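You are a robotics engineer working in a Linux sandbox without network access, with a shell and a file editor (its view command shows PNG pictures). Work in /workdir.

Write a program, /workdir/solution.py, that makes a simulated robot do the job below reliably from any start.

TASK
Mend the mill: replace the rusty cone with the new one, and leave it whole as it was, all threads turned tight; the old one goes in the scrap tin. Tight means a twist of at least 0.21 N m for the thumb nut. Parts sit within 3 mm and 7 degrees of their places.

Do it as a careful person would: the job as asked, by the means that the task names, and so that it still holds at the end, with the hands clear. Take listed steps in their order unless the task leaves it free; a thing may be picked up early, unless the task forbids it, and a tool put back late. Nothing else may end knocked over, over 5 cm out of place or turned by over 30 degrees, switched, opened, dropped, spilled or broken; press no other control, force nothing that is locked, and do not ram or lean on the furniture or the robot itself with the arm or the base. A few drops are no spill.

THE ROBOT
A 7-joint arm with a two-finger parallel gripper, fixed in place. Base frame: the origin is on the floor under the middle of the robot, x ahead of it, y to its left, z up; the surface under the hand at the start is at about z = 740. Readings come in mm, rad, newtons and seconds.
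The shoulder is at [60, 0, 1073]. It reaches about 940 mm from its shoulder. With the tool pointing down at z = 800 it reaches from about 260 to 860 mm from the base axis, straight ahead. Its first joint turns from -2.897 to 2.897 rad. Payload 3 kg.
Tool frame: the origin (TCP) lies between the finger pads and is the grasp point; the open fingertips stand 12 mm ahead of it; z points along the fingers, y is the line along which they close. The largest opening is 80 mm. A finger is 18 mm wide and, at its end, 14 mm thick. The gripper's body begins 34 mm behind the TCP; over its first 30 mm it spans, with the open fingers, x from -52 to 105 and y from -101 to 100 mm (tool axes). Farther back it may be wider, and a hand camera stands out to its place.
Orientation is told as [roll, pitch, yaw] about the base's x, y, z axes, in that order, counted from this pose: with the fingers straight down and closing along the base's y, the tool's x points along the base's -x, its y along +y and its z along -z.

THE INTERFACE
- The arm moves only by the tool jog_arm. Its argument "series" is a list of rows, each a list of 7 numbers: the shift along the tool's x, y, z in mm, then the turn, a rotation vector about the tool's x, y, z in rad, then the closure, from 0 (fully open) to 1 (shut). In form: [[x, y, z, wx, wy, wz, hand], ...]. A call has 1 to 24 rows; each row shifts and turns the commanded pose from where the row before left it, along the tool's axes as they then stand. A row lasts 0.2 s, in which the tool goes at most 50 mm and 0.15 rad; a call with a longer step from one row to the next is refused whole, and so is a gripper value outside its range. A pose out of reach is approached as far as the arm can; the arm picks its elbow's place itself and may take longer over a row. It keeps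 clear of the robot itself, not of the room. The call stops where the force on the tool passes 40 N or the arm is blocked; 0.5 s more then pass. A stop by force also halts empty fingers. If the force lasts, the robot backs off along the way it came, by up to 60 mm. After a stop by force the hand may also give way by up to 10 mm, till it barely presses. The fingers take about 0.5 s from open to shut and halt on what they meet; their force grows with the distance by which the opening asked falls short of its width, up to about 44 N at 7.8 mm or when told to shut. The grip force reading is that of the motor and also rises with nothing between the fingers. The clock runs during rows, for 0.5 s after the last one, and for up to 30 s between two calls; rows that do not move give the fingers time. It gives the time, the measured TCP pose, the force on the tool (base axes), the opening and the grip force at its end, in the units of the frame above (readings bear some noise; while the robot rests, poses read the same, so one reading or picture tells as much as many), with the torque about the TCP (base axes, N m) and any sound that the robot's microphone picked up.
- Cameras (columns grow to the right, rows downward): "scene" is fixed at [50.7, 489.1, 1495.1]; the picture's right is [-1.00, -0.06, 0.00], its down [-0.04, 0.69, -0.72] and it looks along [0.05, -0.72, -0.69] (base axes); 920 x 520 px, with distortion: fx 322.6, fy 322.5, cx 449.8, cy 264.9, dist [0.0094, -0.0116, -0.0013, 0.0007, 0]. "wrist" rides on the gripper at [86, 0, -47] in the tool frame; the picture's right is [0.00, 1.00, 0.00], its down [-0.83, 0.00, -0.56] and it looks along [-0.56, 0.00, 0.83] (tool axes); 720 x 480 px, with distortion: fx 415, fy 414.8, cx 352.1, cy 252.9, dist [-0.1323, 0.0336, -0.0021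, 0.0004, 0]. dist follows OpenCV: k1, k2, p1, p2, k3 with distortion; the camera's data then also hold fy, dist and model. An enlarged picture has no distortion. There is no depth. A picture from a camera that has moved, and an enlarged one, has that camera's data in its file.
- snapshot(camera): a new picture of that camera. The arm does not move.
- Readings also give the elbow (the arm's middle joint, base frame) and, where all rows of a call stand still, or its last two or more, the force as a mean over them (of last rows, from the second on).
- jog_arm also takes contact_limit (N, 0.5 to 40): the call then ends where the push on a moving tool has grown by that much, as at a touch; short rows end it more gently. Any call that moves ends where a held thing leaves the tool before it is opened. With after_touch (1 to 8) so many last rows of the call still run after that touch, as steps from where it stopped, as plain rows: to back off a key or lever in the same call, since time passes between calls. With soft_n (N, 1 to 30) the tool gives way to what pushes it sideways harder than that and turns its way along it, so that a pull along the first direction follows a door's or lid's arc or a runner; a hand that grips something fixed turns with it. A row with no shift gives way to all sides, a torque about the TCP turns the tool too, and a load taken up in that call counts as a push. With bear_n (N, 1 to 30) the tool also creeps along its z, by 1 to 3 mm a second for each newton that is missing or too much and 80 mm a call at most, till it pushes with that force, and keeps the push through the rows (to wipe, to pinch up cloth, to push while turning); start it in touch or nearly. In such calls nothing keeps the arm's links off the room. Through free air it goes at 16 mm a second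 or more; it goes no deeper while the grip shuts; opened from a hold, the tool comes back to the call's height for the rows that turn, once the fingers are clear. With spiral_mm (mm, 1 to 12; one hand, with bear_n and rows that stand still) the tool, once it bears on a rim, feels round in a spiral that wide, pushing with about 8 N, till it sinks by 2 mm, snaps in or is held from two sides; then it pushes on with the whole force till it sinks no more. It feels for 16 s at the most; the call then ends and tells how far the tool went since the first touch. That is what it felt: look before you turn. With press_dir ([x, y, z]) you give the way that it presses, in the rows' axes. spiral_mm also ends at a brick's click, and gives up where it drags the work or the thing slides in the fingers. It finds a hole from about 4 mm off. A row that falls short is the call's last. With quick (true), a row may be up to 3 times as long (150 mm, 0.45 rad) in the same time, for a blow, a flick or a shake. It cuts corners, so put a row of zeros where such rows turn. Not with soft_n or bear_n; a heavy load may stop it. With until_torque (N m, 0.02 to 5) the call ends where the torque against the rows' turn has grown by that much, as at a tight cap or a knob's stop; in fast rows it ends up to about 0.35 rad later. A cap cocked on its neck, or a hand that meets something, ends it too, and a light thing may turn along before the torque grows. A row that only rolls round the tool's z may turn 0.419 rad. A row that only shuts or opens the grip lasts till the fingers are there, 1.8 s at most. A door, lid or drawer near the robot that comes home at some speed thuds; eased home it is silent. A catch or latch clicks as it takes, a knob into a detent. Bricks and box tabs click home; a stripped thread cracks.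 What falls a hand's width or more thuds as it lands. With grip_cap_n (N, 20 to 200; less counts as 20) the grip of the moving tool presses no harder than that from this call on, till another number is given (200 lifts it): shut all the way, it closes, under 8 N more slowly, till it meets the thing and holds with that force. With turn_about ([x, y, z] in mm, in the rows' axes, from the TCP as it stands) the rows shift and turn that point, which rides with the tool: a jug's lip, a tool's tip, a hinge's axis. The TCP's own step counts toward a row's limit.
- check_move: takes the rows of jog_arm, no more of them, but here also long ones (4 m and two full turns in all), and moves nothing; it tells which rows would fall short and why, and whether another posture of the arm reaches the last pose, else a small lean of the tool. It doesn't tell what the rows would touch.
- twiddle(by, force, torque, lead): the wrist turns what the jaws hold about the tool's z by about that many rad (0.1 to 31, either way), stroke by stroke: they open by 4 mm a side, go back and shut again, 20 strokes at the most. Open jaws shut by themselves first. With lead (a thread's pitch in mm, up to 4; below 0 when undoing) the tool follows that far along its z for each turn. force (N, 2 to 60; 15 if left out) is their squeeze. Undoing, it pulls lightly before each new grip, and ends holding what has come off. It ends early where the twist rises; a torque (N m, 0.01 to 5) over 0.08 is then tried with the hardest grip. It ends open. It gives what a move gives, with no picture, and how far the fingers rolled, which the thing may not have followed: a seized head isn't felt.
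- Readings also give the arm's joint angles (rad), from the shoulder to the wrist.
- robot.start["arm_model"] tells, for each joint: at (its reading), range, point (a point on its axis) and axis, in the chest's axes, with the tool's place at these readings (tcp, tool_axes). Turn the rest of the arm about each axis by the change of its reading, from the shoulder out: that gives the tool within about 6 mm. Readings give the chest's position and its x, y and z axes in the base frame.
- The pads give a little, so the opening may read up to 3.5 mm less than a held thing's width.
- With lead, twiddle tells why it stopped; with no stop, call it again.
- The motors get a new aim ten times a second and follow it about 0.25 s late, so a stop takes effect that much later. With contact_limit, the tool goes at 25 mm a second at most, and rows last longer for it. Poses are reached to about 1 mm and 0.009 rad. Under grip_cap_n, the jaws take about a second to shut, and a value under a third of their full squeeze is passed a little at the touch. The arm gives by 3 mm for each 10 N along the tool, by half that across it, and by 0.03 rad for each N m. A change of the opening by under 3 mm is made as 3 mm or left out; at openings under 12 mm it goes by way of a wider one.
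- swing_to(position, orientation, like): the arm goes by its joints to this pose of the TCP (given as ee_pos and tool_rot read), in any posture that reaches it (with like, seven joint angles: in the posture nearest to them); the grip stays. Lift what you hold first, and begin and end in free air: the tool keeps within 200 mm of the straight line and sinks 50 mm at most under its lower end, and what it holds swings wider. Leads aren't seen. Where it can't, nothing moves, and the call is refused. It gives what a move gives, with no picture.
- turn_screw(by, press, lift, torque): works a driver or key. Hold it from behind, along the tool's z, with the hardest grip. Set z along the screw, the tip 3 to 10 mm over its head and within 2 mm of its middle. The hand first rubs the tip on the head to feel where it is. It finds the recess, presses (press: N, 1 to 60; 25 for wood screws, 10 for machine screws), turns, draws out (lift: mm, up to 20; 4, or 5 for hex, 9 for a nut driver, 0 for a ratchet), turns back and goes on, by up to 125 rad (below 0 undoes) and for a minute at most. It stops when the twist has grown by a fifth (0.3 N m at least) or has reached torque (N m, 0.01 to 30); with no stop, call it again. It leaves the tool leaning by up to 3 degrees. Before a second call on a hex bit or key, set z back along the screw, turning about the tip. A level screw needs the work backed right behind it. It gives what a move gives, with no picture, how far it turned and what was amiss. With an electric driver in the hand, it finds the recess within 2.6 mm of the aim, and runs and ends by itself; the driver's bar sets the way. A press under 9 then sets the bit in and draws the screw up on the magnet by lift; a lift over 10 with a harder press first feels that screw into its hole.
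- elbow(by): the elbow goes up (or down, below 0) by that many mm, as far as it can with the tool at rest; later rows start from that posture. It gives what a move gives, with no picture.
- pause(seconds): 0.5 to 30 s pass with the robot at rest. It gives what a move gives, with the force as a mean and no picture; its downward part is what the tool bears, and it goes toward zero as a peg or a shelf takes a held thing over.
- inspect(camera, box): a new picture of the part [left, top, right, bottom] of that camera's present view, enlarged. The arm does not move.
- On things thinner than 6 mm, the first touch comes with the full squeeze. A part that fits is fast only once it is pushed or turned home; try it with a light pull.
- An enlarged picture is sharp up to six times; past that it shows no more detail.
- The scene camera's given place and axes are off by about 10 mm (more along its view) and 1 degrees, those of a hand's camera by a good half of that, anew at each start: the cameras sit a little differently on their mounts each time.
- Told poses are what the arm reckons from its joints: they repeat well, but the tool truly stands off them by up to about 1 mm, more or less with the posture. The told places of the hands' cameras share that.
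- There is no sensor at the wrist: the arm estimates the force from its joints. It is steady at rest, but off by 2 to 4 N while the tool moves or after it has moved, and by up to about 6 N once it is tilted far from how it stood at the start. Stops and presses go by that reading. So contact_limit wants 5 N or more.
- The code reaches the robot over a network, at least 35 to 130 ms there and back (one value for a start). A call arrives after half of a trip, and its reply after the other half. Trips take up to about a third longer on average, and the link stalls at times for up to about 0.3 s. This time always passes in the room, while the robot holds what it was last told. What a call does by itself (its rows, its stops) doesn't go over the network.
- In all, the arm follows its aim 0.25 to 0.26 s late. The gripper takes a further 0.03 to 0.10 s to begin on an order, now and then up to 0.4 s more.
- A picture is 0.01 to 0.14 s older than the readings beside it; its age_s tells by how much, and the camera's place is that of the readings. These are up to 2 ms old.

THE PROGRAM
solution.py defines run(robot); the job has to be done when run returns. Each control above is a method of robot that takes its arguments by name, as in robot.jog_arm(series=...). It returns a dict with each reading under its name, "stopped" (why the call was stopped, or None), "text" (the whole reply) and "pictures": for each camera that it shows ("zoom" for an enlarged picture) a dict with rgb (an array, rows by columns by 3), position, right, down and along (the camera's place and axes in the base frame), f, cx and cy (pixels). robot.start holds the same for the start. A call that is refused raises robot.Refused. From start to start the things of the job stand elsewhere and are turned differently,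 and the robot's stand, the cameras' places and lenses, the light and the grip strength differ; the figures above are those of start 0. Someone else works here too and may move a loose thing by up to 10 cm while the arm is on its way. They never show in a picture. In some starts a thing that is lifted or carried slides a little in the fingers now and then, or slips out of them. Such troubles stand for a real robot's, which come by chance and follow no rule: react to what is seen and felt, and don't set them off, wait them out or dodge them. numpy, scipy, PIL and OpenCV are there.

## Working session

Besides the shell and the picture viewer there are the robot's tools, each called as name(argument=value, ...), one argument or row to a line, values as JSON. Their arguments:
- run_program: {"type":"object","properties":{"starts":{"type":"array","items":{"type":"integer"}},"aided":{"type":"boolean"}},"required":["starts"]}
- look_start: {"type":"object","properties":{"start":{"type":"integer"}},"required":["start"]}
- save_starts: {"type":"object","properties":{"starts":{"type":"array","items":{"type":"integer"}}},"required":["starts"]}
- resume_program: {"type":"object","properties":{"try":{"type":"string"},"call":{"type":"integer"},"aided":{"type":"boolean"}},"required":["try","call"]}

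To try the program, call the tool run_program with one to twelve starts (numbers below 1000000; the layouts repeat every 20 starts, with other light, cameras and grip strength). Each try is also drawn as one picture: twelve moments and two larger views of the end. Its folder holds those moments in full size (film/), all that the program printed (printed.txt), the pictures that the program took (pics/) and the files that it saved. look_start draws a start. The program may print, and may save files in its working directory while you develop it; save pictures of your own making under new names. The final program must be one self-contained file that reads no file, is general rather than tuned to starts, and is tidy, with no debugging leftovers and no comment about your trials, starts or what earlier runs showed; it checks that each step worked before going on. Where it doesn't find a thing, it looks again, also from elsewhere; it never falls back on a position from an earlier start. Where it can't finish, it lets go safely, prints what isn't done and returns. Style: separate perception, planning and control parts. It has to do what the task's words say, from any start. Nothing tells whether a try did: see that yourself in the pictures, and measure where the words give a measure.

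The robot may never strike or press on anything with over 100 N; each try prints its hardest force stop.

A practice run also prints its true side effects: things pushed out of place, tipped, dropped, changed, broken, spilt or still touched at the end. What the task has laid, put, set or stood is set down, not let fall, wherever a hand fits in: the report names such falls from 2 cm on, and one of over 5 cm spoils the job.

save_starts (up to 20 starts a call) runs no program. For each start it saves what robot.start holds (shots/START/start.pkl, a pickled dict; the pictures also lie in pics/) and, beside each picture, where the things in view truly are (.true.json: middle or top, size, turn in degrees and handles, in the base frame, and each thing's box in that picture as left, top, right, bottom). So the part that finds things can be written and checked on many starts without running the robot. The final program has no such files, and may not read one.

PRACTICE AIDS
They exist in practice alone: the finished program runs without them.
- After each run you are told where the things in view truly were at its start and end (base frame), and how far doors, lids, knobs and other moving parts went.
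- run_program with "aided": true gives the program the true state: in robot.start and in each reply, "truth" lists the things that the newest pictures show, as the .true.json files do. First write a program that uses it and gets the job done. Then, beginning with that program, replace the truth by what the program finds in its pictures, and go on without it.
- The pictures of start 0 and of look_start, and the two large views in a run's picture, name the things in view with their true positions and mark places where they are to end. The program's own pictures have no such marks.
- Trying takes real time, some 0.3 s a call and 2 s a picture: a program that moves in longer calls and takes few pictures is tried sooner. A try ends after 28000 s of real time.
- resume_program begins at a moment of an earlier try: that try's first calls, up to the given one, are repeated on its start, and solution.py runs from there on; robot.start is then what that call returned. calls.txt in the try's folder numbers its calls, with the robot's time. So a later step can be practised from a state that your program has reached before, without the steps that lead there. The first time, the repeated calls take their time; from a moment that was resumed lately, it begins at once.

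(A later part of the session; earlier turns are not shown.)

```bash
cd /workdir; dev/mk.sh dev/spy.py; cat dev/spy.py; cat dev/sum.sh; cat dev/drop.py; cat src/2_see.py | sed -n 1,300p
```

```text
# ---------------- dev wrapper ----------------
import time as _time, traceback as _tb, json as _json, pickle as _pk
np.set_printoptions(precision=1, suppress=True, linewidth=200)
_LOG = open('log.txt', 'w'); _TR = {}; _S = {'t': 0, 'n': 0, 'pic': 0, 'job': None}
_NAMES = {'thumb nut': 'thumb nut', 'crank': 'mill crank', 'hopper': 'seed hopper', 'lid': 'hopper lid', 'feed worm': 'feed worm', 'housing': 'mill housing',
          'grinding ring': 'grinding ring', 'new cone': 'cone', 'rusty cone': 'rusty cone', 'scrap tin': 'scrap tin'}
_MID = {'thumb nut': (0, 0, 9), 'crank': (31, 0, 17), 'hopper': (0, 0, 28), 'lid': (0, 0, 12), 'feed worm': (0, 0, 27.5), 'housing': (0, 0, 26),
        'grinding ring': (0, 0, 13), 'new cone': (0, 0, 12), 'rusty cone': (0, 0, 12), 'scrap tin': (0, 0, 4)}
def L(*a):
    print('%6.1f #%d' % (_S['t'], _S['n']), *a, file=_LOG, flush=True)
def _err(th, pose):
    t = _TR.get(_NAMES.get(th.name))
    if t is None: return ''
    return 'err %s tilt %s/%.0f yaw %s/%.0f%s' % (apply(pose, _MID[th.name]) - t['centre'], t.get('tilt'), np.degrees(np.arccos(min(1, pose[2, 2]))), t.get('yaw'), np.degrees(heading(pose[:, 0])), '' if t['n'] >= _S['n'] - 1 else ' OLD')
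class _Proxy:
    def __init__(s, r): s._r = r; s.start = r.start; s.Refused = r.Refused
    def __getattr__(s, name):
        f = getattr(s._r, name)
        def call(**kw):
            if _S['n'] > _S.get('limit', 900): raise KeyboardInterrupt('call limit')
            rep = f(**kw); _S['n'] += 1; _S['t'] = rep.get('time', _S['t'])
            for t in rep.get('truth', []):
                if 'centre' in t: _TR[t['name']] = dict(t, n=_S['n'])
            if name == 'snapshot': _S['pic'] += 1
            elif name == 'check_move':
                if 'would fall short' in rep: L('   check_move', str(rep['would fall short'])[:300])
            else:
                o = {k: v for k, v in kw.items() if k != 'series'}
                L('     .', name, len(kw.get('series', [])), o or '', rep['ee_pos'], rep['tool_rot'], 'F', rep['wrist_force'], 'w', rep['width'], 'g', rep['gripper_force'], (rep['stopped'] or '')[:140], rep.get('fingers rolled', ''), rep.get('heard', ''), 'q3 %.1f elb %.0f' % (rep['joint angles'][2], rep['elbow'][2]))
            return rep
        return call
def _wrap(cls, name, before=None, after=None):
    f = getattr(cls, name)
    def g(s, *a, **k):
        if before: before(s, *a, **k)
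        r = f(s, *a, **k)
        if after: after(s, r, *a, **k)
        return r
    setattr(cls, name, g)
for _n in ('take', 'set_down', 'seat', 'find', 'bring', 'work_in', 'free_hand', 'screw_on', 'unscrew', 'finish', 'drag_out', 'tighten', 'straighten_crank'):
    _wrap(Job, _n, lambda s, *a, _n=_n, **k: L('==', _n, *[getattr(x, 'name', x) for x in a]))
def _conf(s, r, view, th):
    p = s.poses.get(th); look = mill_with(s.parts(SEATED)) if th is MILL else th
    L('  confirm', th.name, r, 'pic', _S['pic'], *(() if p is None else (p[:3, 3], 'sup %.2f' % support(s.alone(view, th, s.spot_of(th)), look.shape(p), p)[0], s.place_of(th) if isinstance(th, Part) else '%.1f' % np.degrees(heading(p[:, 0])), _err(th, p))))
_wrap(Scene, 'confirm', after=_conf)
def _rec(s, r, views, th, spot):
    p = s.poses.get(th) if r else None; t = _TR.get(_NAMES.get(th.name))
    L('  recognise', th.name, r, 'pics', _S['pic'] - len(views) + 1, len(views), 'spot', spot, *(('true', t['centre'], t['tilt'], t['yaw']) if t else ()), *(() if p is None else ('sup', np.array([100 * marks(s.alone(v, th, spot), s.looks(th), s.fit(v, th, p))[0] for v in views]).round(), s.place_of(th) if isinstance(th, Part) else '', _err(th, p))))
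    _pk.dump(({t.name: p for t, p in _S['poses'].items()}, s.corner, np.packbits(s.bare), s.crank_turn, _S['job'].mount, th.name, spot, _S['pic'], len(views), t), open('rec%d.pkl' % _S['pic'], 'wb'))
_wrap(Scene, 'recognise', lambda s, *a: _S.update(poses=dict(s.poses)), _rec)
def _chg(s, r, view, before, th):
    t = _TR.get(_NAMES.get(th.name)); k = [b for _, b in _S['job'].references].index(before)
    L('  changes', th.name, 'pic', _S['pic'], 'ref', k + 1, [tuple(int(v) for v in p) for p in r[:4]], 'true', t and t['centre'])
    _pk.dump(({t.name: p for t, p in s.poses.items()}, s.corner, np.packbits(s.bare), s.crank_turn, _S['job'].mount, th.name, k + 1, _S['pic'], t), open('chg%d.pkl' % _S['pic'], 'wb'))
_wrap(Scene, 'changes', after=_chg)
def _dump(s, *a, **k):
    sc = s.scene; _pk.dump(({t.name: p for t, p in sc.poses.items()}, sc.corner, np.packbits(sc.bare), sc.crank_turn, s.mount), open('state%d.pkl' % _S['n'], 'wb'))
_wrap(Job, 'bring', _dump)
_wrap(Job, '__init__', lambda s, r: _S.update(job=s))
_wrap(Job, 'lower', after=lambda s, r, st: L('  lower', s.load.part.name, '%.1f' % r))
_wrap(Job, 'finish', after=lambda s, r: L('  crank error %.1f' % np.degrees(s.scene.crank_error())))
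_wrap(Job, 'grasp', lambda s, st, op, ld: L('  grasp', ld.part.name, 'mill' if ld.for_mill else 'any', st[:3], np.degrees(st[3:]), op))
_wrap(Arm, 'unwind', lambda s: L('== unwind'))
_print = print
def print(*a, **k):
    _print(*a, **k)
    if 'file' not in k: L('PRINT', *a)
_RESUME = None
def _load(s):
    f, step, n = _RESUME; _S['n'] = n
    poses, corner, bare, ct, mount = _pk.loads(f); names = {t.name: t for t in (*STACK, NEW_CONE, TIN, MILL)}
    sc = Scene(poses['mill']); sc.corner = corner; axes = [span(st, st + 1280, CELL) for st in corner]; sc.cells = grid(*axes, [sc.table]).reshape(len(axes[0]), -1, 3)
    sc.poses = {names[k]: p for k, p in poses.items()}; sc.bare = np.unpackbits(bare)[:sc.bare.size].reshape(sc.bare.shape); sc.crank_turn = ct
    s.scene = sc; s.planner = Planner(sc); s.mount[:] = mount; s.home = set(sc.parts(SEATED)) - {CRANK}
_run = run
def run(robot):
    t0 = _time.process_time()
    if _RESUME:
        Job.survey = _load
    try: _run(_Proxy(robot))
    except (Exception, KeyboardInterrupt) as e:
        L(_tb.format_exc()); _print('CRASH', repr(e)[:200], _tb.format_exc().split('\n')[-4])
    L('cpu', _time.process_time() - t0)
#!/bin/bash
# sum.sh RUN : the notable lines of each try
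for d in /workdir/runs/$1_*; do echo "--- $(basename $d)"; grep -E 'PRINT|== (find|work_in)|crank error|Error|cpu|False|check_move' $d/log.txt | cut -c1-${2:-170} | head -${3:-14}; done

# ---- dev: let go of parts in mid-carry, to practise finding them
import os as _os
_RNG = np.random.default_rng(int.from_bytes(_os.urandom(4), 'little'))
_DROPS = {'n': 0, 'which': set(_RNG.choice(np.arange(1, 17), 3, replace=False).tolist())}
_S['limit'] = 900
_travel = Job.travel
def _bring_count(s, *a): _DROPS['n'] += 1
_wrap(Job, 'bring', _bring_count)
def travel(s, goal):
    if s.load and _DROPS['n'] in _DROPS['which']:
        corners = s.planner.route(s.arm.aim, goal, s.points(), level=True)
        if corners is not None and s.arm.can_follow(corners):
            _DROPS['which'].discard(_DROPS['n'])
            ends = [s.arm.aim, *corners]; lens = np.array([np.linalg.norm((b - a)[:3]) for a, b in zip(ends, ends[1:])]); d = _RNG.uniform(0.1, 0.9) * lens.sum()
            for a, b, l in zip(ends, ends[1:], lens):
                if d < l: s.arm.move(a + (b - a) * d / l); break
                if l > 1: s.arm.move(b)
                d -= l
            L('DROP', s.load.part.name, s.arm.stance[:3]); s.arm.hand(min(s.arm.width + 9, 80)); raise Mishap('dropped')
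    _travel(s, goal)
Job.travel = travel
# ======================================================================================
# Perception
# ======================================================================================

def sample(image, pixels):
    """Bilinear values of an image at an array of pixels whose last axis is (column, row)."""
    count = pixels.size // 2
    maps = np.resize(pixels.astype(np.float32), (count // 256 + 1, 256, 2))
    values = cv2.remap(image, maps, None, cv2.INTER_LINEAR).reshape(-1, *image.shape[2:])
    return values[:count].reshape(pixels.shape[:-1] + image.shape[2:])


def against_wood(lab):
    """Hue, saturation and lightness of a picture, relative to those of the table top in it."""
    light, a, b = np.moveaxis(lab, 2, 0)
    hue, saturation = np.degrees(np.arctan2(b, a)), np.hypot(a, b) / (light + 16)
    wood = (hue > 58) & (hue < 92) & (saturation > 0.18) & (light > 25)
    if not wood.any():
        wood = ~wood
    return (wrap(hue - np.median(hue[wood]), 360), saturation / max(np.median(saturation[wood]), 0.1),
            light / max(np.median(light[wood]), 1))


class View:
    """One wrist picture. `mount` leads from the camera's told pose to its true one."""

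    def __init__(self, picture, mount):
        self.rgb = picture["rgb"]
        self.mount = mount
        self.told = frame(picture["position"])
        axes = np.array([picture["right"], picture["down"], picture["along"]]).T
        self.told[:3, :3] = Rotation.from_matrix(axes).as_matrix()
        self.focal = np.array([picture["f"], picture.get("fy", picture["f"])])
        self.centre = np.array([picture["cx"], picture["cy"]])
        self.distortion = np.array(picture.get("dist", [0] * 5), float)
        lab = cv2.cvtColor(self.rgb.astype(np.float32) / 255, cv2.COLOR_RGB2Lab)
        self.lab = cv2.GaussianBlur(lab, (0, 0), 0.8)
        self.colours = against_wood(cv2.GaussianBlur(lab, (0, 0), 1.4))
        self.clear = np.zeros(self.rgb.shape[:2], np.float32)
        self.clear[3:-3, 3:-3] = 1
        self._fields = {}

    @property
    def pose(self):
        return self.told @ self.mount

    def lens(self, points):
        """Pixels of points given in the camera's frame."""
        x, y = np.moveaxis(points[..., :2] / np.maximum(points[..., 2:], 1.0), -1, 0)
        k1, k2, p1, p2, k3 = self.distortion
        r2 = np.minimum(x * x + y * y, 3.0)
        k = 1 + r2 * (k1 + r2 * (k2 + r2 * k3))
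        u = x * k + 2 * p1 * x * y + p2 * (r2 + 2 * x * x)
        v = y * k + 2 * p2 * x * y + p1 * (r2 + 2 * y * y)
        return np.clip(np.stack([u, v], -1) * self.focal + self.centre, -5000, 5000)

    def pixels(self, points):
        return self.lens(apply(np.linalg.inv(self.pose), points))

    def scale(self, point):
        """Pixels to the mm at a point."""
        return self.focal[0] / np.linalg.norm(point - self.pose[:3, 3])

    def without(self, *bodies, margin=3):
        """The same picture, less the parts that these convex clouds of points cover."""
        view = copy(self)
        view.clear, view._fields = self.clear.copy(), {}
        for points in bodies:
            points = apply(np.linalg.inv(self.pose), points)
            pixels = self.lens(points[points[:, 2] > 10])
            if len(pixels):
                hull = cv2.convexHull(pixels.round().astype(np.int32))
                cv2.fillConvexPoly(view.clear, hull, 0)
                cv2.polylines(view.clear, [hull], True, 0, 2 * margin)
        return view

    def tinted(self, tint):
        """1 where hue, saturation and lightness, taken against the table's, lie in these ranges."""
        inside = [(channel > low) & (channel < high) for channel, (low, high) in zip(self.colours, tint)]
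        return np.all(inside, 0) * self.clear

    def edge_field(self, blur):
        """Edge strength (0 to 1) and direction at each pixel, as a vector of twice the angle."""
        if blur not in self._fields:
            gx = cv2.Sobel(self.lab, cv2.CV_32F, 1, 0, scale=1 / 8)
            gy = cv2.Sobel(self.lab, cv2.CV_32F, 0, 1, scale=1 / 8)
            double = np.dstack([(gx * gx - gy * gy).sum(2), 2 * (gx * gy).sum(2)])
            double /= np.linalg.norm(double, axis=2, keepdims=True) + 2.5
            self._fields[blur] = cv2.GaussianBlur(double * self.clear[..., None], (0, 0), blur)
        return self._fields[blur]

    def edge_offsets(self, pixels, normals, reach):
        """Distance along each normal to the best edge within reach, and trust in it."""
        steps = span(-reach - 1, reach + 1, 0.5)
        sideways = normals[:, None, None, ::-1] * [-1, 1] * np.array([-1.3, 0, 1.3])[:, None]
        strips = pixels[:, None, None] + normals[:, None, None] * steps[:, None, None] + sideways
        colours = sample(self.lab, strips).mean(2)
        slope = np.linalg.norm(colours[:, 2:] - colours[:, :-2], axis=2)
        before, middle, after = slope[:, :-2], slope[:, 1:-1], slope[:, 2:]
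        strength = middle ** 2 / (middle ** 2 + 6) * ((middle > before) & (middle >= after))
        best = np.argmax(strength * np.exp(-0.5 * (steps[2:-2] / reach) ** 2), 1)
        a, b, c, trust = (v[np.arange(len(best)), best] for v in (before, middle, after, strength))
        offsets = steps[2:-2][best] + 0.25 * np.clip((c - a) / np.maximum(2 * b - a - c, 1e-6), -1, 1)
        return offsets, trust * (sample(self.clear, pixels) > 0.99)


def image_edges(view, solids, to_camera, spacing=6.0):
    """A body's visible edge points, their pixels and their normals in the picture."""
    eye = np.linalg.inv(to_camera)[:3, 3]
    points, tangents = outline(solids, eye, spacing * np.linalg.norm(eye) / view.focal[0])
    pixels = view.lens(apply(to_camera, points))
    along = view.lens(apply(to_camera, points + 0.1 * tangents)) - pixels
    along /= np.linalg.norm(along, axis=1, keepdims=True) + 1e-9
    return points, pixels, along[:, ::-1] * [1, -1]


def agreement(view, pixels, normals, blur):
    """How well the picture has an edge at each model pixel: 1 is fully, 0 is chance."""
    nx, ny = normals.T
    return (sample(view.edge_field(blur), pixels) * np.stack([nx * nx - ny * ny, 2 * nx * ny], 1)).sum(-1)


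def support(view, solids, pose):
    """The share of a body's outline that the picture confirms, and how much outline that is."""
    _, pixels, normals = image_edges(view, solids, np.linalg.inv(view.pose) @ pose, 3.0)
    visible = sample(view.clear, pixels) > 0.99
    if visible.mean() < 0.25:
        return 0.0, 0
    return agreement(view, pixels[visible], normals[visible], 0.6).mean(), visible.sum()


def match(view, solids, pose, shifts, step):
    """How well a picture's edges suit a pose at each of some shifts, which lie `step` apart."""
    blur = np.clip(round(1.2 * step * view.scale(pose[:3, 3])) / 2, 1, 6)
    points, _, normals = image_edges(view, solids, np.linalg.inv(view.pose) @ pose, 4 + blur)
    pixels = view.pixels(apply(pose, points) + shifts[:, None])
    visible = sample(view.clear, pixels).sum(1)
    return agreement(view, pixels, normals, blur).sum(1) / np.maximum(visible, 0.6 * len(points))


def sweep(view, solids, pose, shifts, step):
    """The best of some shifts of a pose, and its score."""
    scores = match(view, solids, pose, shifts, step)
    return frame(shifts[np.argmax(scores)]) @ pose, scores.max()


def fit_edges(views, solids, to_camera, freedom, reaches=(6, 4, 2, 2)):
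    """Parameters x for which the outline at to_camera(x, view) lies on the pictures' edges.

    `freedom` is the spread expected of each parameter about zero."""
    freedom = np.array(freedom, float)
    x = np.zeros(len(freedom))
    for reach in reaches:
        rows, offsets, trust = [], [], []
        for view in views:
            points, pixels, normals = image_edges(view, solids, to_camera(x, view))
            nudged = [view.lens(apply(to_camera(x + d, view), points)) for d in np.diag(freedom / 100)]
            rows.append(100 * np.stack([((n - pixels) * normals).sum(1) for n in nudged], 1))
            for gathered, new in zip((offsets, trust), view.edge_offsets(pixels, normals, reach)):
                gathered.append(new)
        rows, offsets, trust = np.vstack(rows), np.hstack(offsets), np.hstack(trust)
        step = np.zeros(len(x))
        for scale in reach * np.array([1, 0.6, 0.4, 0.3, 0.25]):
            weighted = rows.T * trust / (1 + ((offsets - rows @ step) / scale) ** 2) ** 2
            step = np.linalg.solve(weighted @ rows + np.eye(len(x)), weighted @ offsets - x / freedom)
        x = x + step * freedom
    return x


SLIDE = ((5, 0, 0, 0, 0, 0), (0, 5, 0, 0, 0, 0))
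RISE = ((0, 0, 5, 0, 0, 0),)
SPIN = ((0, 0, 0, 0, 0, 0.1),)
TIP = ((0, 0, 0, 0.2, 0, 0), (0, 0, 0, 0, 0.2, 0))
PROPPED = (0.35, 0.75, 1.15, 2.0, 2.7)


def refine(views, solids, pose, moves, reaches=(6, 4, 2, 2)):
    """Fit a pose to pictures. `moves` are the ways it may be off, each a shift and a turn."""
    moves = np.array(moves, float)

    def moved(x):
        change = x @ moves
        result = frame(pose[:3, 3] + change[:3], change[3:])
        result[:3, :3] = result[:3, :3] @ pose[:3, :3]
        return result

    return moved(fit_edges(views, solids, lambda x, view: np.linalg.inv(view.pose) @ moved(x),
                           np.ones(len(moves)), reaches))


def marks(view, thing, pose):
    """The share of a thing's outline that a picture confirms at a pose, and the weight of that sighting.

    The weight grows with the confirmed outline and with how well the thing's tint stands out there."""
    share, length = support(view, thing.shape(pose), pose)
    pixels = view.pixels(apply(pose, thing.bulk[::3]))
    hull = cv2.convexHull(pixels.astype(np.float32))[:, 0]
    rim = np.linspace(hull, np.roll(hull, 1, 0), 5).reshape(-1, 2) - hull.mean(0)
    outside = hull.mean(0) + rim * (1.25 + 4 / (np.linalg.norm(rim, axis=1, keepdims=True) + 1e-6))
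    tinted = view.tinted(thing.tint)
    within, beside = (sample(tinted, p).sum() / max(sample(view.clear, p).sum(), 1) for p in (pixels, outside))
    if within < 0.15:
        return 0.0, 0.0
    return share, (share - 0.6 * thing.least) * length * within * (1.2 - beside) ** 2


def evidence(view, thing, pose):
    """How strongly a picture speaks for a thing at a pose; 0 if outline or colour don't fit."""
    share, weight = marks(view, thing, pose)
    return weight if share >= thing.least else 0.0


def settle(view, thing, pose, reaches=(6, 4, 2, 2)):
    """Fit the pose of a thing at rest to a picture."""
    is_round = thing.period == 0 and abs(pose[2, 2]) > 0.99
    return refine([view], thing.shape(pose), pose, SLIDE if is_round else SLIDE + SPIN, reaches)


def promising(view, thing, spots):
    """Those spots over which the picture has the thing's colour and some edges."""
    size = np.ptp(thing.bulk, axis=0)
    middles = spots + UP * min(size) / 2
    pixels = view.pixels(middles)
    seen = sample(view.clear, pixels) > 0.5
    if not seen.any():
        return spots[seen]
    window = (int(1.2 * size[0] * view.scale(middles[seen].mean(0))),) * 2
    edges = cv2.blur(np.linalg.norm(view.edge_field(0.6), axis=2), window)
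    tinted = cv2.blur(view.tinted(thing.tint), window)
    return spots[seen & (sample(tinted, pixels) > thing.cover) & (sample(edges, pixels) > 3 / window[0])]


def guesses(view, thing, spots, step, tilts=None, count=6):
    """Poses at rest over some spots that suit a picture's edges best, a few for each way of resting."""
    spots = promising(view, thing, spots)
    turn = 2 * step / np.ptp(thing.bulk, axis=0).max() * 1.5
    tiles = np.column_stack([(spots[:, :2] - spots[:, :2].min(0, initial=1e6)) // 70, spots[:, 2]])
    for tilt in tilts or thing.tilts:
        coarse = []
        for tile in np.unique(tiles, axis=0):
            near = spots[(tiles == tile).all(1)]
            for yaw in span(0, thing.period or (2 * np.pi if abs(np.sin(tilt)) > 0.1 else 0), turn):
                pose = thing.resting(tilt, yaw, near.mean(0))
                coarse.append(sweep(view, thing.shape(pose), pose, near - near.mean(0), step))
        for pose, _ in sorted(coarse, key=lambda found: -found[1])[:count]:
            yield settle(view, thing, pose)


def loose_guesses(views, part, spots, step):
    """Poses that suit several pictures, for a part that is propped up or lies on something."""
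    for view in views:
        for pose in guesses(view, part, spots, step, part.tilts + PROPPED, 1):
            sight = view.pose[:3, 3] - part.middle(pose)
            lifts = span(-8, 56, 2)[:, None] * sight / sight[2]
            scores = sum(match(each, part.shape(pose), pose, lifts, 3) for each in views)
            yield refine(views, part.shape(pose), frame(lifts[np.argmax(scores)]) @ pose,
                         SLIDE + RISE + SPIN + TIP, (12, 10, 8, 6, 4, 3, 2))


def search(view, thing, spots, step):
    """Poses in which a picture shows a thing upright over some spots, the likeliest first."""
    sightings = [(evidence(view, thing, pose), pose) for pose in guesses(view, thing, spots, step, (0.0,))]
    return [pose for weight, pose in sorted(sightings, key=lambda found: -found[0]) if weight > 0]


def calibrate(views, mill):
    """Fit the camera's mount, which the views share, and the whole mill's pose to views from all sides."""
    mount, solids = views[0].mount, mill_with(STACK).solids
    shifts = []
    for view in views:
        axes = view.pose[:3, :3]
        shifted, _ = sweep(view, solids, mill, grid(span(-36, 36, 3), span(-36, 36, 3)) @ axes[:, :2].T, 3)
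        shifts.append((axes[:, :2].T, axes[:, :2].T @ (shifted - mill)[:3, 3]))
    system = np.vstack([np.hstack([axes[:, :2], -np.eye(2)]) for axes, _ in shifts])
    rough = np.linalg.lstsq(system, np.hstack([shift for _, shift in shifts]), rcond=None)[0]
    mill = frame((*rough[:2], 0)) @ mill
    mount[:] = mount @ frame((*rough[2:], 0))

    def to_camera(x, view):
        return np.linalg.inv(view.pose @ frame(x[:3], x[3:6])) @ mill @ standing(*x[6:])

    x = fit_edges(views, solids, to_camera, (8, 8, 10, 0.015, 0.015, 0.015, 8, 8, 5, 0.05),
                  (14, 12, 10, 8, 6, 4, 3, 2, 2))
    mount[:] = mount @ frame(x[:3], x[3:6])
    return mill @ standing(*x[6:])


CELL = 2.0
SEAT_PLAY, CRANK_PLAY = 2.5, np.radians(5)
WOOD = ((-9, 9), (0.5, 1.4), (0.35, 9))
PLACES = "seated", "on the shaft", "on the box", "in the tin", "on the table"
SEATED, ON_SHAFT, ON_BOX, IN_TIN, ON_TABLE = PLACES


def is_upright(pose):
    return pose[2, 2] > 0.95


def around(centre, radius, step):
    offsets = grid(span(-radius, radius, step), span(-radius, radius, step))
```

run_program(
  starts=[25,26,22,24,30,32,36,39],
  aided=true,
)

```text
start 25: the program ran to its end; ended at 1230 s after 493 calls; force stops 0; side effects: none; picture: runs/038_start25/film.png
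truly, at the start (base frame, mm): cone middle [710.0, 81.0, 752.0], turned -7.0 degrees; mill housing middle [660.0, 225.0, 814.0], turned -90.0 degrees; seed hopper middle [660.0, 225.0, 852.0], turned -90.0 degrees; hopper lid middle [660.0, 225.0, 886.0], turned -90.0 degrees; mill crank middle [660.0, 194.0, 915.0], turned -90.0 degrees; thumb nut middle [660.0, 225.0, 919.0], turned -90.0 degrees; scrap tin top [854.0, 392.0, 744.0], turned -94.0 degrees; swivel cover middle [425.0, 385.0, 752.0], turned -92.0 degrees
truly, at the end (base frame, mm): mill housing middle [659.0, 225.0, 814.0], turned -89.0 degrees; seed hopper middle [659.0, 225.0, 852.0], turned -90.0 degrees; hopper lid middle [659.0, 225.0, 886.0], turned -87.0 degrees; mill crank middle [659.0, 194.0, 915.0], turned -92.0 degrees; thumb nut middle [660.0, 225.0, 919.0], turned -129.0 degrees; rusty cone middle [846.0, 378.0, 756.0], turned 134.0 degrees; scrap tin top [854.0, 386.0, 744.0], turned -94.0 degrees; poppy mill middle [655.0, 225.0, 832.0], turned -90.0 degrees; red slider middle [605.0, 85.0, 753.0], turned -100.0 degrees; mill leaflet middle [876.0, 34.0, 873.0], turned -89.0 degrees; scrap tin middle [854.0, 386.0, 751.0], turned -94.0 degrees; swivel cover middle [425.0, 385.0, 752.0], turned -92.0 degrees
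The mill is mended and the rusty cone is in the scrap tin.

start 26: the program ran to its end; ended at 1162 s after 466 calls; force stops 0; side effects: none; picture: runs/038_start26/film.png
truly, at the start (base frame, mm): cone middle [780.0, 154.0, 752.0], turned -159.0 degrees; mill housing middle [660.0, 325.0, 814.0], turned -90.0 degrees; seed hopper middle [660.0, 325.0, 852.0], turned -90.0 degrees; hopper lid middle [660.0, 325.0, 886.0], turned -90.0 degrees; mill crank middle [660.0, 294.0, 915.0], turned -90.0 degrees; thumb nut middle [660.0, 325.0, 919.0], turned -90.0 degrees; scrap tin top [714.0, 486.0, 744.0], turned -87.0 degrees
truly, at the end (base frame, mm): mill housing middle [660.0, 326.0, 814.0], turned -88.0 degrees; seed hopper middle [660.0, 326.0, 852.0], turned -91.0 degrees; hopper lid middle [660.0, 325.0, 886.0], turned -2.0 degrees; mill crank middle [660.0, 294.0, 915.0], turned -90.0 degrees; thumb nut middle [660.0, 325.0, 919.0], turned -12.0 degrees; rusty cone middle [705.0, 487.0, 756.0], turned -46.0 degrees; scrap tin top [714.0, 486.0, 744.0], turned -87.0 degrees; poppy mill middle [655.0, 325.0, 832.0], turned -90.0 degrees; mill leaflet middle [938.0, 295.0, 873.0], turned -90.0 degrees; red slider middle [605.0, 185.0, 753.0], turned -100.0 degrees; scrap tin middle [714.0, 486.0, 751.0], turned -87.0 degrees; swivel cover middle [425.0, 485.0, 752.0], turned -92.0 degrees
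Mishap: the arm was stopped in row 10: the held thing left the tool; the commanded pose is now the measured one.
The mill is mended and the rusty cone is in the scrap tin.

start 22: the program ran to its end; ended at 1756 s after 793 calls; force stops 0; side effects: none; picture: runs/038_start22/film.png
truly, at the start (base frame, mm): cone middle [592.0, 115.0, 752.0], turned 105.0 degrees; mill housing middle [660.0, 325.0, 814.0], turned -90.0 degrees; seed hopper middle [660.0, 325.0, 852.0], turned -90.0 degrees; hopper lid middle [660.0, 325.0, 886.0], turned -90.0 degrees; mill crank middle [660.0, 294.0, 915.0], turned -90.0 degrees; thumb nut middle [660.0, 325.0, 919.0], turned -90.0 degrees; scrap tin top [663.0, 483.0, 744.0], turned -100.0 degrees
truly, at the end (base frame, mm): mill housing middle [659.0, 324.0, 814.0], turned -89.0 degrees; seed hopper middle [659.0, 324.0, 852.0], turned -89.0 degrees; hopper lid middle [660.0, 324.0, 886.0], turned -90.0 degrees; mill crank middle [660.0, 294.0, 915.0], turned -91.0 degrees; thumb nut middle [660.0, 324.0, 919.0], turned -138.0 degrees; rusty cone middle [664.0, 485.0, 756.0], turned -45.0 degrees; scrap tin top [663.0, 483.0, 744.0], turned -99.0 degrees; poppy mill middle [655.0, 324.0, 832.0], turned -90.0 degrees; mill leaflet middle [877.0, 255.0, 873.0], turned -97.0 degrees; red slider middle [605.0, 185.0, 753.0], turned -100.0 degrees; scrap tin middle [663.0, 483.0, 751.0], turned -99.0 degrees; swivel cover middle [425.0, 485.0, 752.0], turned -92.0 degrees
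Mishap: the arm was stopped in row 3: the held thing left the tool; the commanded pose is now the measured one.
Mishap: the fingers missed the new cone.
Mishap: the arm has no way there.
Mishap: the arm was stopped in row 2: the arm was blocked (forearm on something outside); the commanded pose is now the measured one.
Mishap: the arm has no way there.
Mishap: the arm was stopped in row 3: the arm was blocked (forearm on something outside); the commanded pose is now the measured one.
Mishap: the arm has no way there.
Mishap: the arm was stopped in row 2: the arm was blocked (forearm on something outside); the commanded pose is now the measured one.
Mishap: the arm has no way there.
Mishap: the arm was stopped in row 6: the arm was blocked; the commanded pose is now the measured one.
Mishap: the arm has no way there.
Mishap: the arm was stopped in row 3: the arm was blocked (forearm on something outside); the commanded pose is now the measured one.
Mishap: the arm has no way there.
The mill is mended and the rusty cone is in the scrap tin.

start 24: the program ran to its end; ended at 1184 s after 499 calls; force stops 0; side effects: none; picture: runs/038_start24/film.png
truly, at the start (base frame, mm): cone middle [710.0, -20.0, 752.0], turned -101.0 degrees; mill housing middle [660.0, 125.0, 814.0], turned -90.0 degrees; seed hopper middle [660.0, 125.0, 852.0], turned -90.0 degrees; hopper lid middle [660.0, 125.0, 886.0], turned -90.0 degrees; mill crank middle [660.0, 94.0, 915.0], turned -90.0 degrees; thumb nut middle [660.0, 125.0, 919.0], turned -90.0 degrees; scrap tin top [720.0, 369.0, 744.0], turned -122.0 degrees; poppy mill middle [655.0, 125.0, 832.0], turned -90.0 degrees; red slider middle [605.0, -15.0, 753.0], turned -100.0 degrees; swivel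 cover middle [425.0, 285.0, 752.0], turned -92.0 degrees; mill leaflet middle [878.0, -37.0, 873.0], turned -97.0 degrees
truly, at the end (base frame, mm): mill housing middle [660.0, 124.0, 814.0], turned -90.0 degrees; seed hopper middle [660.0, 125.0, 852.0], turned -90.0 degrees; hopper lid middle [659.0, 125.0, 886.0], turned -89.0 degrees; mill crank middle [660.0, 95.0, 915.0], turned -91.0 degrees; thumb nut middle [660.0, 125.0, 919.0], turned 5.0 degrees; rusty cone middle [721.0, 369.0, 756.0], turned -119.0 degrees; scrap tin top [720.0, 369.0, 744.0], turned -122.0 degrees; poppy mill middle [655.0, 125.0, 832.0], turned -90.0 degrees; mill leaflet middle [878.0, -37.0, 873.0], turned -97.0 degrees; red slider middle [605.0, -15.0, 753.0], turned -100.0 degrees; scrap tin middle [720.0, 369.0, 751.0], turned -122.0 degrees; swivel cover middle [425.0, 285.0, 752.0], turned -92.0 degrees
The mill is mended and the rusty cone is in the scrap tin.

start 30: the program ran to its end; ended at 1204 s after 499 calls; force stops 0; side effects: none; picture: runs/038_start30/film.png
truly, at the start (base frame, mm): cone middle [669.0, -168.0, 752.0], turned 67.0 degrees; mill housing middle [660.0, 125.0, 814.0], turned -90.0 degrees; seed hopper middle [660.0, 125.0, 852.0], turned -90.0 degrees; hopper lid middle [660.0, 125.0, 886.0], turned -90.0 degrees; mill crank middle [660.0, 94.0, 915.0], turned -90.0 degrees; thumb nut middle [660.0, 125.0, 919.0], turned -90.0 degrees; scrap tin top [739.0, 283.0, 744.0], turned -104.0 degrees; swivel cover middle [425.0, 285.0, 752.0], turned -92.0 degrees
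truly, at the end (base frame, mm): mill housing middle [659.0, 125.0, 814.0], turned -89.0 degrees; seed hopper middle [660.0, 125.0, 852.0], turned -89.0 degrees; hopper lid middle [660.0, 126.0, 886.0], turned -94.0 degrees; mill crank middle [660.0, 95.0, 915.0], turned -91.0 degrees; thumb nut middle [660.0, 125.0, 919.0], turned -132.0 degrees; rusty cone middle [739.0, 281.0, 756.0], turned -133.0 degrees; scrap tin top [739.0, 283.0, 744.0], turned -104.0 degrees; poppy mill middle [655.0, 125.0, 832.0], turned -89.0 degrees; red slider middle [605.0, -15.0, 753.0], turned -100.0 degrees; mill leaflet middle [940.0, 49.0, 873.0], turned -87.0 degrees; scrap tin middle [739.0, 283.0, 751.0], turned -104.0 degrees; swivel cover middle [425.0, 285.0, 752.0], turned -92.0 degrees
Mishap: the arm was stopped in row 7: the held thing left the tool; the commanded pose is now the measured one.
The mill is mended and the rusty cone is in the scrap tin.

start 32: the program ran to its end; ended at 1541 s after 566 calls; force stops 0; side effects: none; picture: runs/038_start32/film.png
truly, at the start (base frame, mm): cone middle [826.0, 128.0, 752.0], turned -168.0 degrees; mill housing middle [710.0, 125.0, 814.0], turned -90.0 degrees; seed hopper middle [710.0, 125.0, 852.0], turned -90.0 degrees; hopper lid middle [710.0, 125.0, 886.0], turned -90.0 degrees; mill crank middle [710.0, 94.0, 915.0], turned -90.0 degrees; thumb nut middle [710.0, 125.0, 919.0], turned -90.0 degrees; scrap tin top [696.0, 383.0, 744.0], turned -78.0 degrees; swivel cover middle [475.0, 285.0, 752.0], turned -92.0 degrees
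truly, at the end (base frame, mm): cone middle [827.0, 128.0, 752.0], turned -171.0 degrees; grinding ring middle [550.0, 385.0, 753.0], turned -88.0 degrees; feed worm middle [469.0, 106.0, 767.0], turned -90.0 degrees; seed hopper middle [549.0, 46.0, 768.0], turned -105.0 degrees; hopper lid middle [530.0, 186.0, 752.0], turned -75.0 degrees; mill crank middle [710.0, -135.0, 757.0], turned -90.0 degrees; thumb nut middle [610.0, 265.0, 749.0], turned -68.0 degrees; rusty cone middle [694.0, 386.0, 756.0], turned -61.0 degrees; scrap tin top [696.0, 384.0, 744.0], turned -79.0 degrees; scrap tin middle [696.0, 384.0, 751.0], turned -79.0 degrees; swivel cover middle [475.0, 285.0, 752.0], turned -92.0 degrees; poppy mill middle [705.0, 125.0, 832.0], turned -90.0 degrees; red slider middle [655.0, -15.0, 753.0], turned -100.0 degrees
Mishap: the arm was stopped in row 6: the held thing left the tool; the commanded pose is now the measured one.
Mishap: the arm was stopped in row 6: the held thing left the tool; the commanded pose is now the measured one.
Mishap: the arm was stopped in row 21: the held thing left the tool; the commanded pose is now the measured one.
Mishap: the hand has no room to take the new cone.
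Mishap: the hand has no room to take the new cone.
Mishap: the hand has no room to take the new cone.
Mishap: the hand has no room to take the new cone.
Mishap: the fingers missed the new cone.
Mishap: the hand has no room to take the new cone.
Mishap: the hand has no room to take the new cone.
Mishap: the fingers missed the new cone.
Mishap: the hand has no room to take the new cone.
Mishap: the hand has no room to take the new cone.
Mishap: the hand has no room to take the new cone.
Mishap: the hand has no room to take the new cone.
Mishap: the hand has no room to take the new cone.
Stopped: the new cone is not seated. Not done: the new cone is not seated; the grinding ring is not seated; the housing is not seated; the feed worm is not seated; the hopper is not seated; the lid is not seated; the crank is not seated; the thumb nut is not seated; the thumb nut is not tight.

start 36: the program ran to its end; ended at 999 s after 456 calls; force stops 0; side effects: none; picture: runs/038_start36/film.png
truly, at the start (base frame, mm): cone middle [741.0, 174.0, 752.0], turned 7.0 degrees; mill housing middle [660.0, 325.0, 814.0], turned -90.0 degrees; seed hopper middle [660.0, 325.0, 852.0], turned -90.0 degrees; hopper lid middle [660.0, 325.0, 886.0], turned -90.0 degrees; mill crank middle [660.0, 294.0, 915.0], turned -90.0 degrees; thumb nut middle [660.0, 325.0, 919.0], turned -90.0 degrees; scrap tin top [642.0, 535.0, 744.0], turned -121.0 degrees; pin cap middle [570.0, -53.0, 748.0], turned -90.0 degrees; swivel cover middle [571.0, -120.0, 752.0], turned -90.0 degrees
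truly, at the end (base frame, mm): mill housing middle [659.0, 321.0, 816.0], turned -90.0 degrees; feed worm middle [659.0, 324.0, 845.0], turned -90.0 degrees; seed hopper middle [540.0, 83.0, 768.0], turned 72.0 degrees; hopper lid middle [681.0, 45.0, 752.0], turned -90.0 degrees; mill crank middle [460.0, 306.0, 757.0], turned -105.0 degrees; thumb nut middle [519.0, 424.0, 749.0], turned 108.0 degrees; rusty cone middle [642.0, 536.0, 756.0], turned -33.0 degrees; scrap tin top [642.0, 535.0, 744.0], turned -121.0 degrees; red slider middle [605.0, 185.0, 753.0], turned -100.0 degrees; pin cap middle [570.0, -53.0, 748.0], turned -90.0 degrees; pin cap middle [640.0, -53.0, 748.0], turned -90.0 degrees; swivel cover middle [571.0, -120.0, 752.0], turned -90.0 degrees; pin cap middle [710.0, -53.0, 748.0], turned -90.0 degrees; poppy mill middle [654.0, 325.0, 832.0], turned -90.0 degrees; yellow slider middle [555.0, -195.0, 753.0], turned -90.0 degrees; mill leaflet middle [913.0, 270.0, 873.0], turned -93.0 degrees
Mishap: the fingers missed the new cone.
Mishap: the hopper does not go down the shaft.
Mishap: the hopper met something on the way down.
Mishap: the hopper met something on the way down.
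Mishap: the hopper met something on the way down.
Mishap: the hopper met something on the way down.
Mishap: the hopper met something on the way down.
Mishap: the hopper met something on the way down.
Mishap: the hopper met something on the way down.
Mishap: the hopper met something on the way down.
Mishap: the hopper met something on the way down.
Mishap: the hopper met something on the way down.
Mishap: the hopper met something on the way down.
Mishap: the hopper met something on the way down.
Mishap: the hopper met something on the way down.
Mishap: the hopper met something on the way down.
Stopped: the hopper is not seated. Not done: the hopper is not seated; the lid is not seated; the crank is not seated; the thumb nut is not seated; the thumb nut is not tight.

start 39: the program ran to its end; ended at 1387 s after 615 calls; force stops 0; side effects: none; picture: runs/038_start39/film.png
truly, at the start (base frame, mm): cone middle [669.0, -94.0, 752.0], turned 179.0 degrees; mill housing middle [660.0, 75.0, 814.0], turned -90.0 degrees; seed hopper middle [660.0, 75.0, 852.0], turned -90.0 degrees; hopper lid middle [660.0, 75.0, 886.0], turned -90.0 degrees; mill crank middle [660.0, 44.0, 915.0], turned -90.0 degrees; thumb nut middle [660.0, 75.0, 919.0], turned -90.0 degrees; scrap tin top [838.0, 270.0, 744.0], turned -83.0 degrees
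truly, at the end (base frame, mm): mill housing middle [661.0, 75.0, 814.0], turned -90.0 degrees; seed hopper middle [661.0, 75.0, 852.0], turned -93.0 degrees; hopper lid middle [660.0, 76.0, 886.0], turned -91.0 degrees; mill crank middle [660.0, 45.0, 915.0], turned -91.0 degrees; thumb nut middle [660.0, 75.0, 919.0], turned -105.0 degrees; rusty cone middle [839.0, 272.0, 756.0], turned -46.0 degrees; scrap tin top [838.0, 270.0, 744.0], turned -83.0 degrees; poppy mill middle [655.0, 75.0, 832.0], turned -90.0 degrees; mill leaflet middle [887.0, -34.0, 873.0], turned -96.0 degrees; red slider middle [605.0, -65.0, 753.0], turned -100.0 degrees; scrap tin middle [838.0, 270.0, 751.0], turned -83.0 degrees; swivel cover middle [425.0, 235.0, 752.0], turned -92.0 degrees
Mishap: the arm was stopped in row 9: the held thing left the tool; the commanded pose is now the measured one.
Mishap: the fingers missed the thumb nut.
The mill is mended and the rusty cone is in the scrap tin.
```

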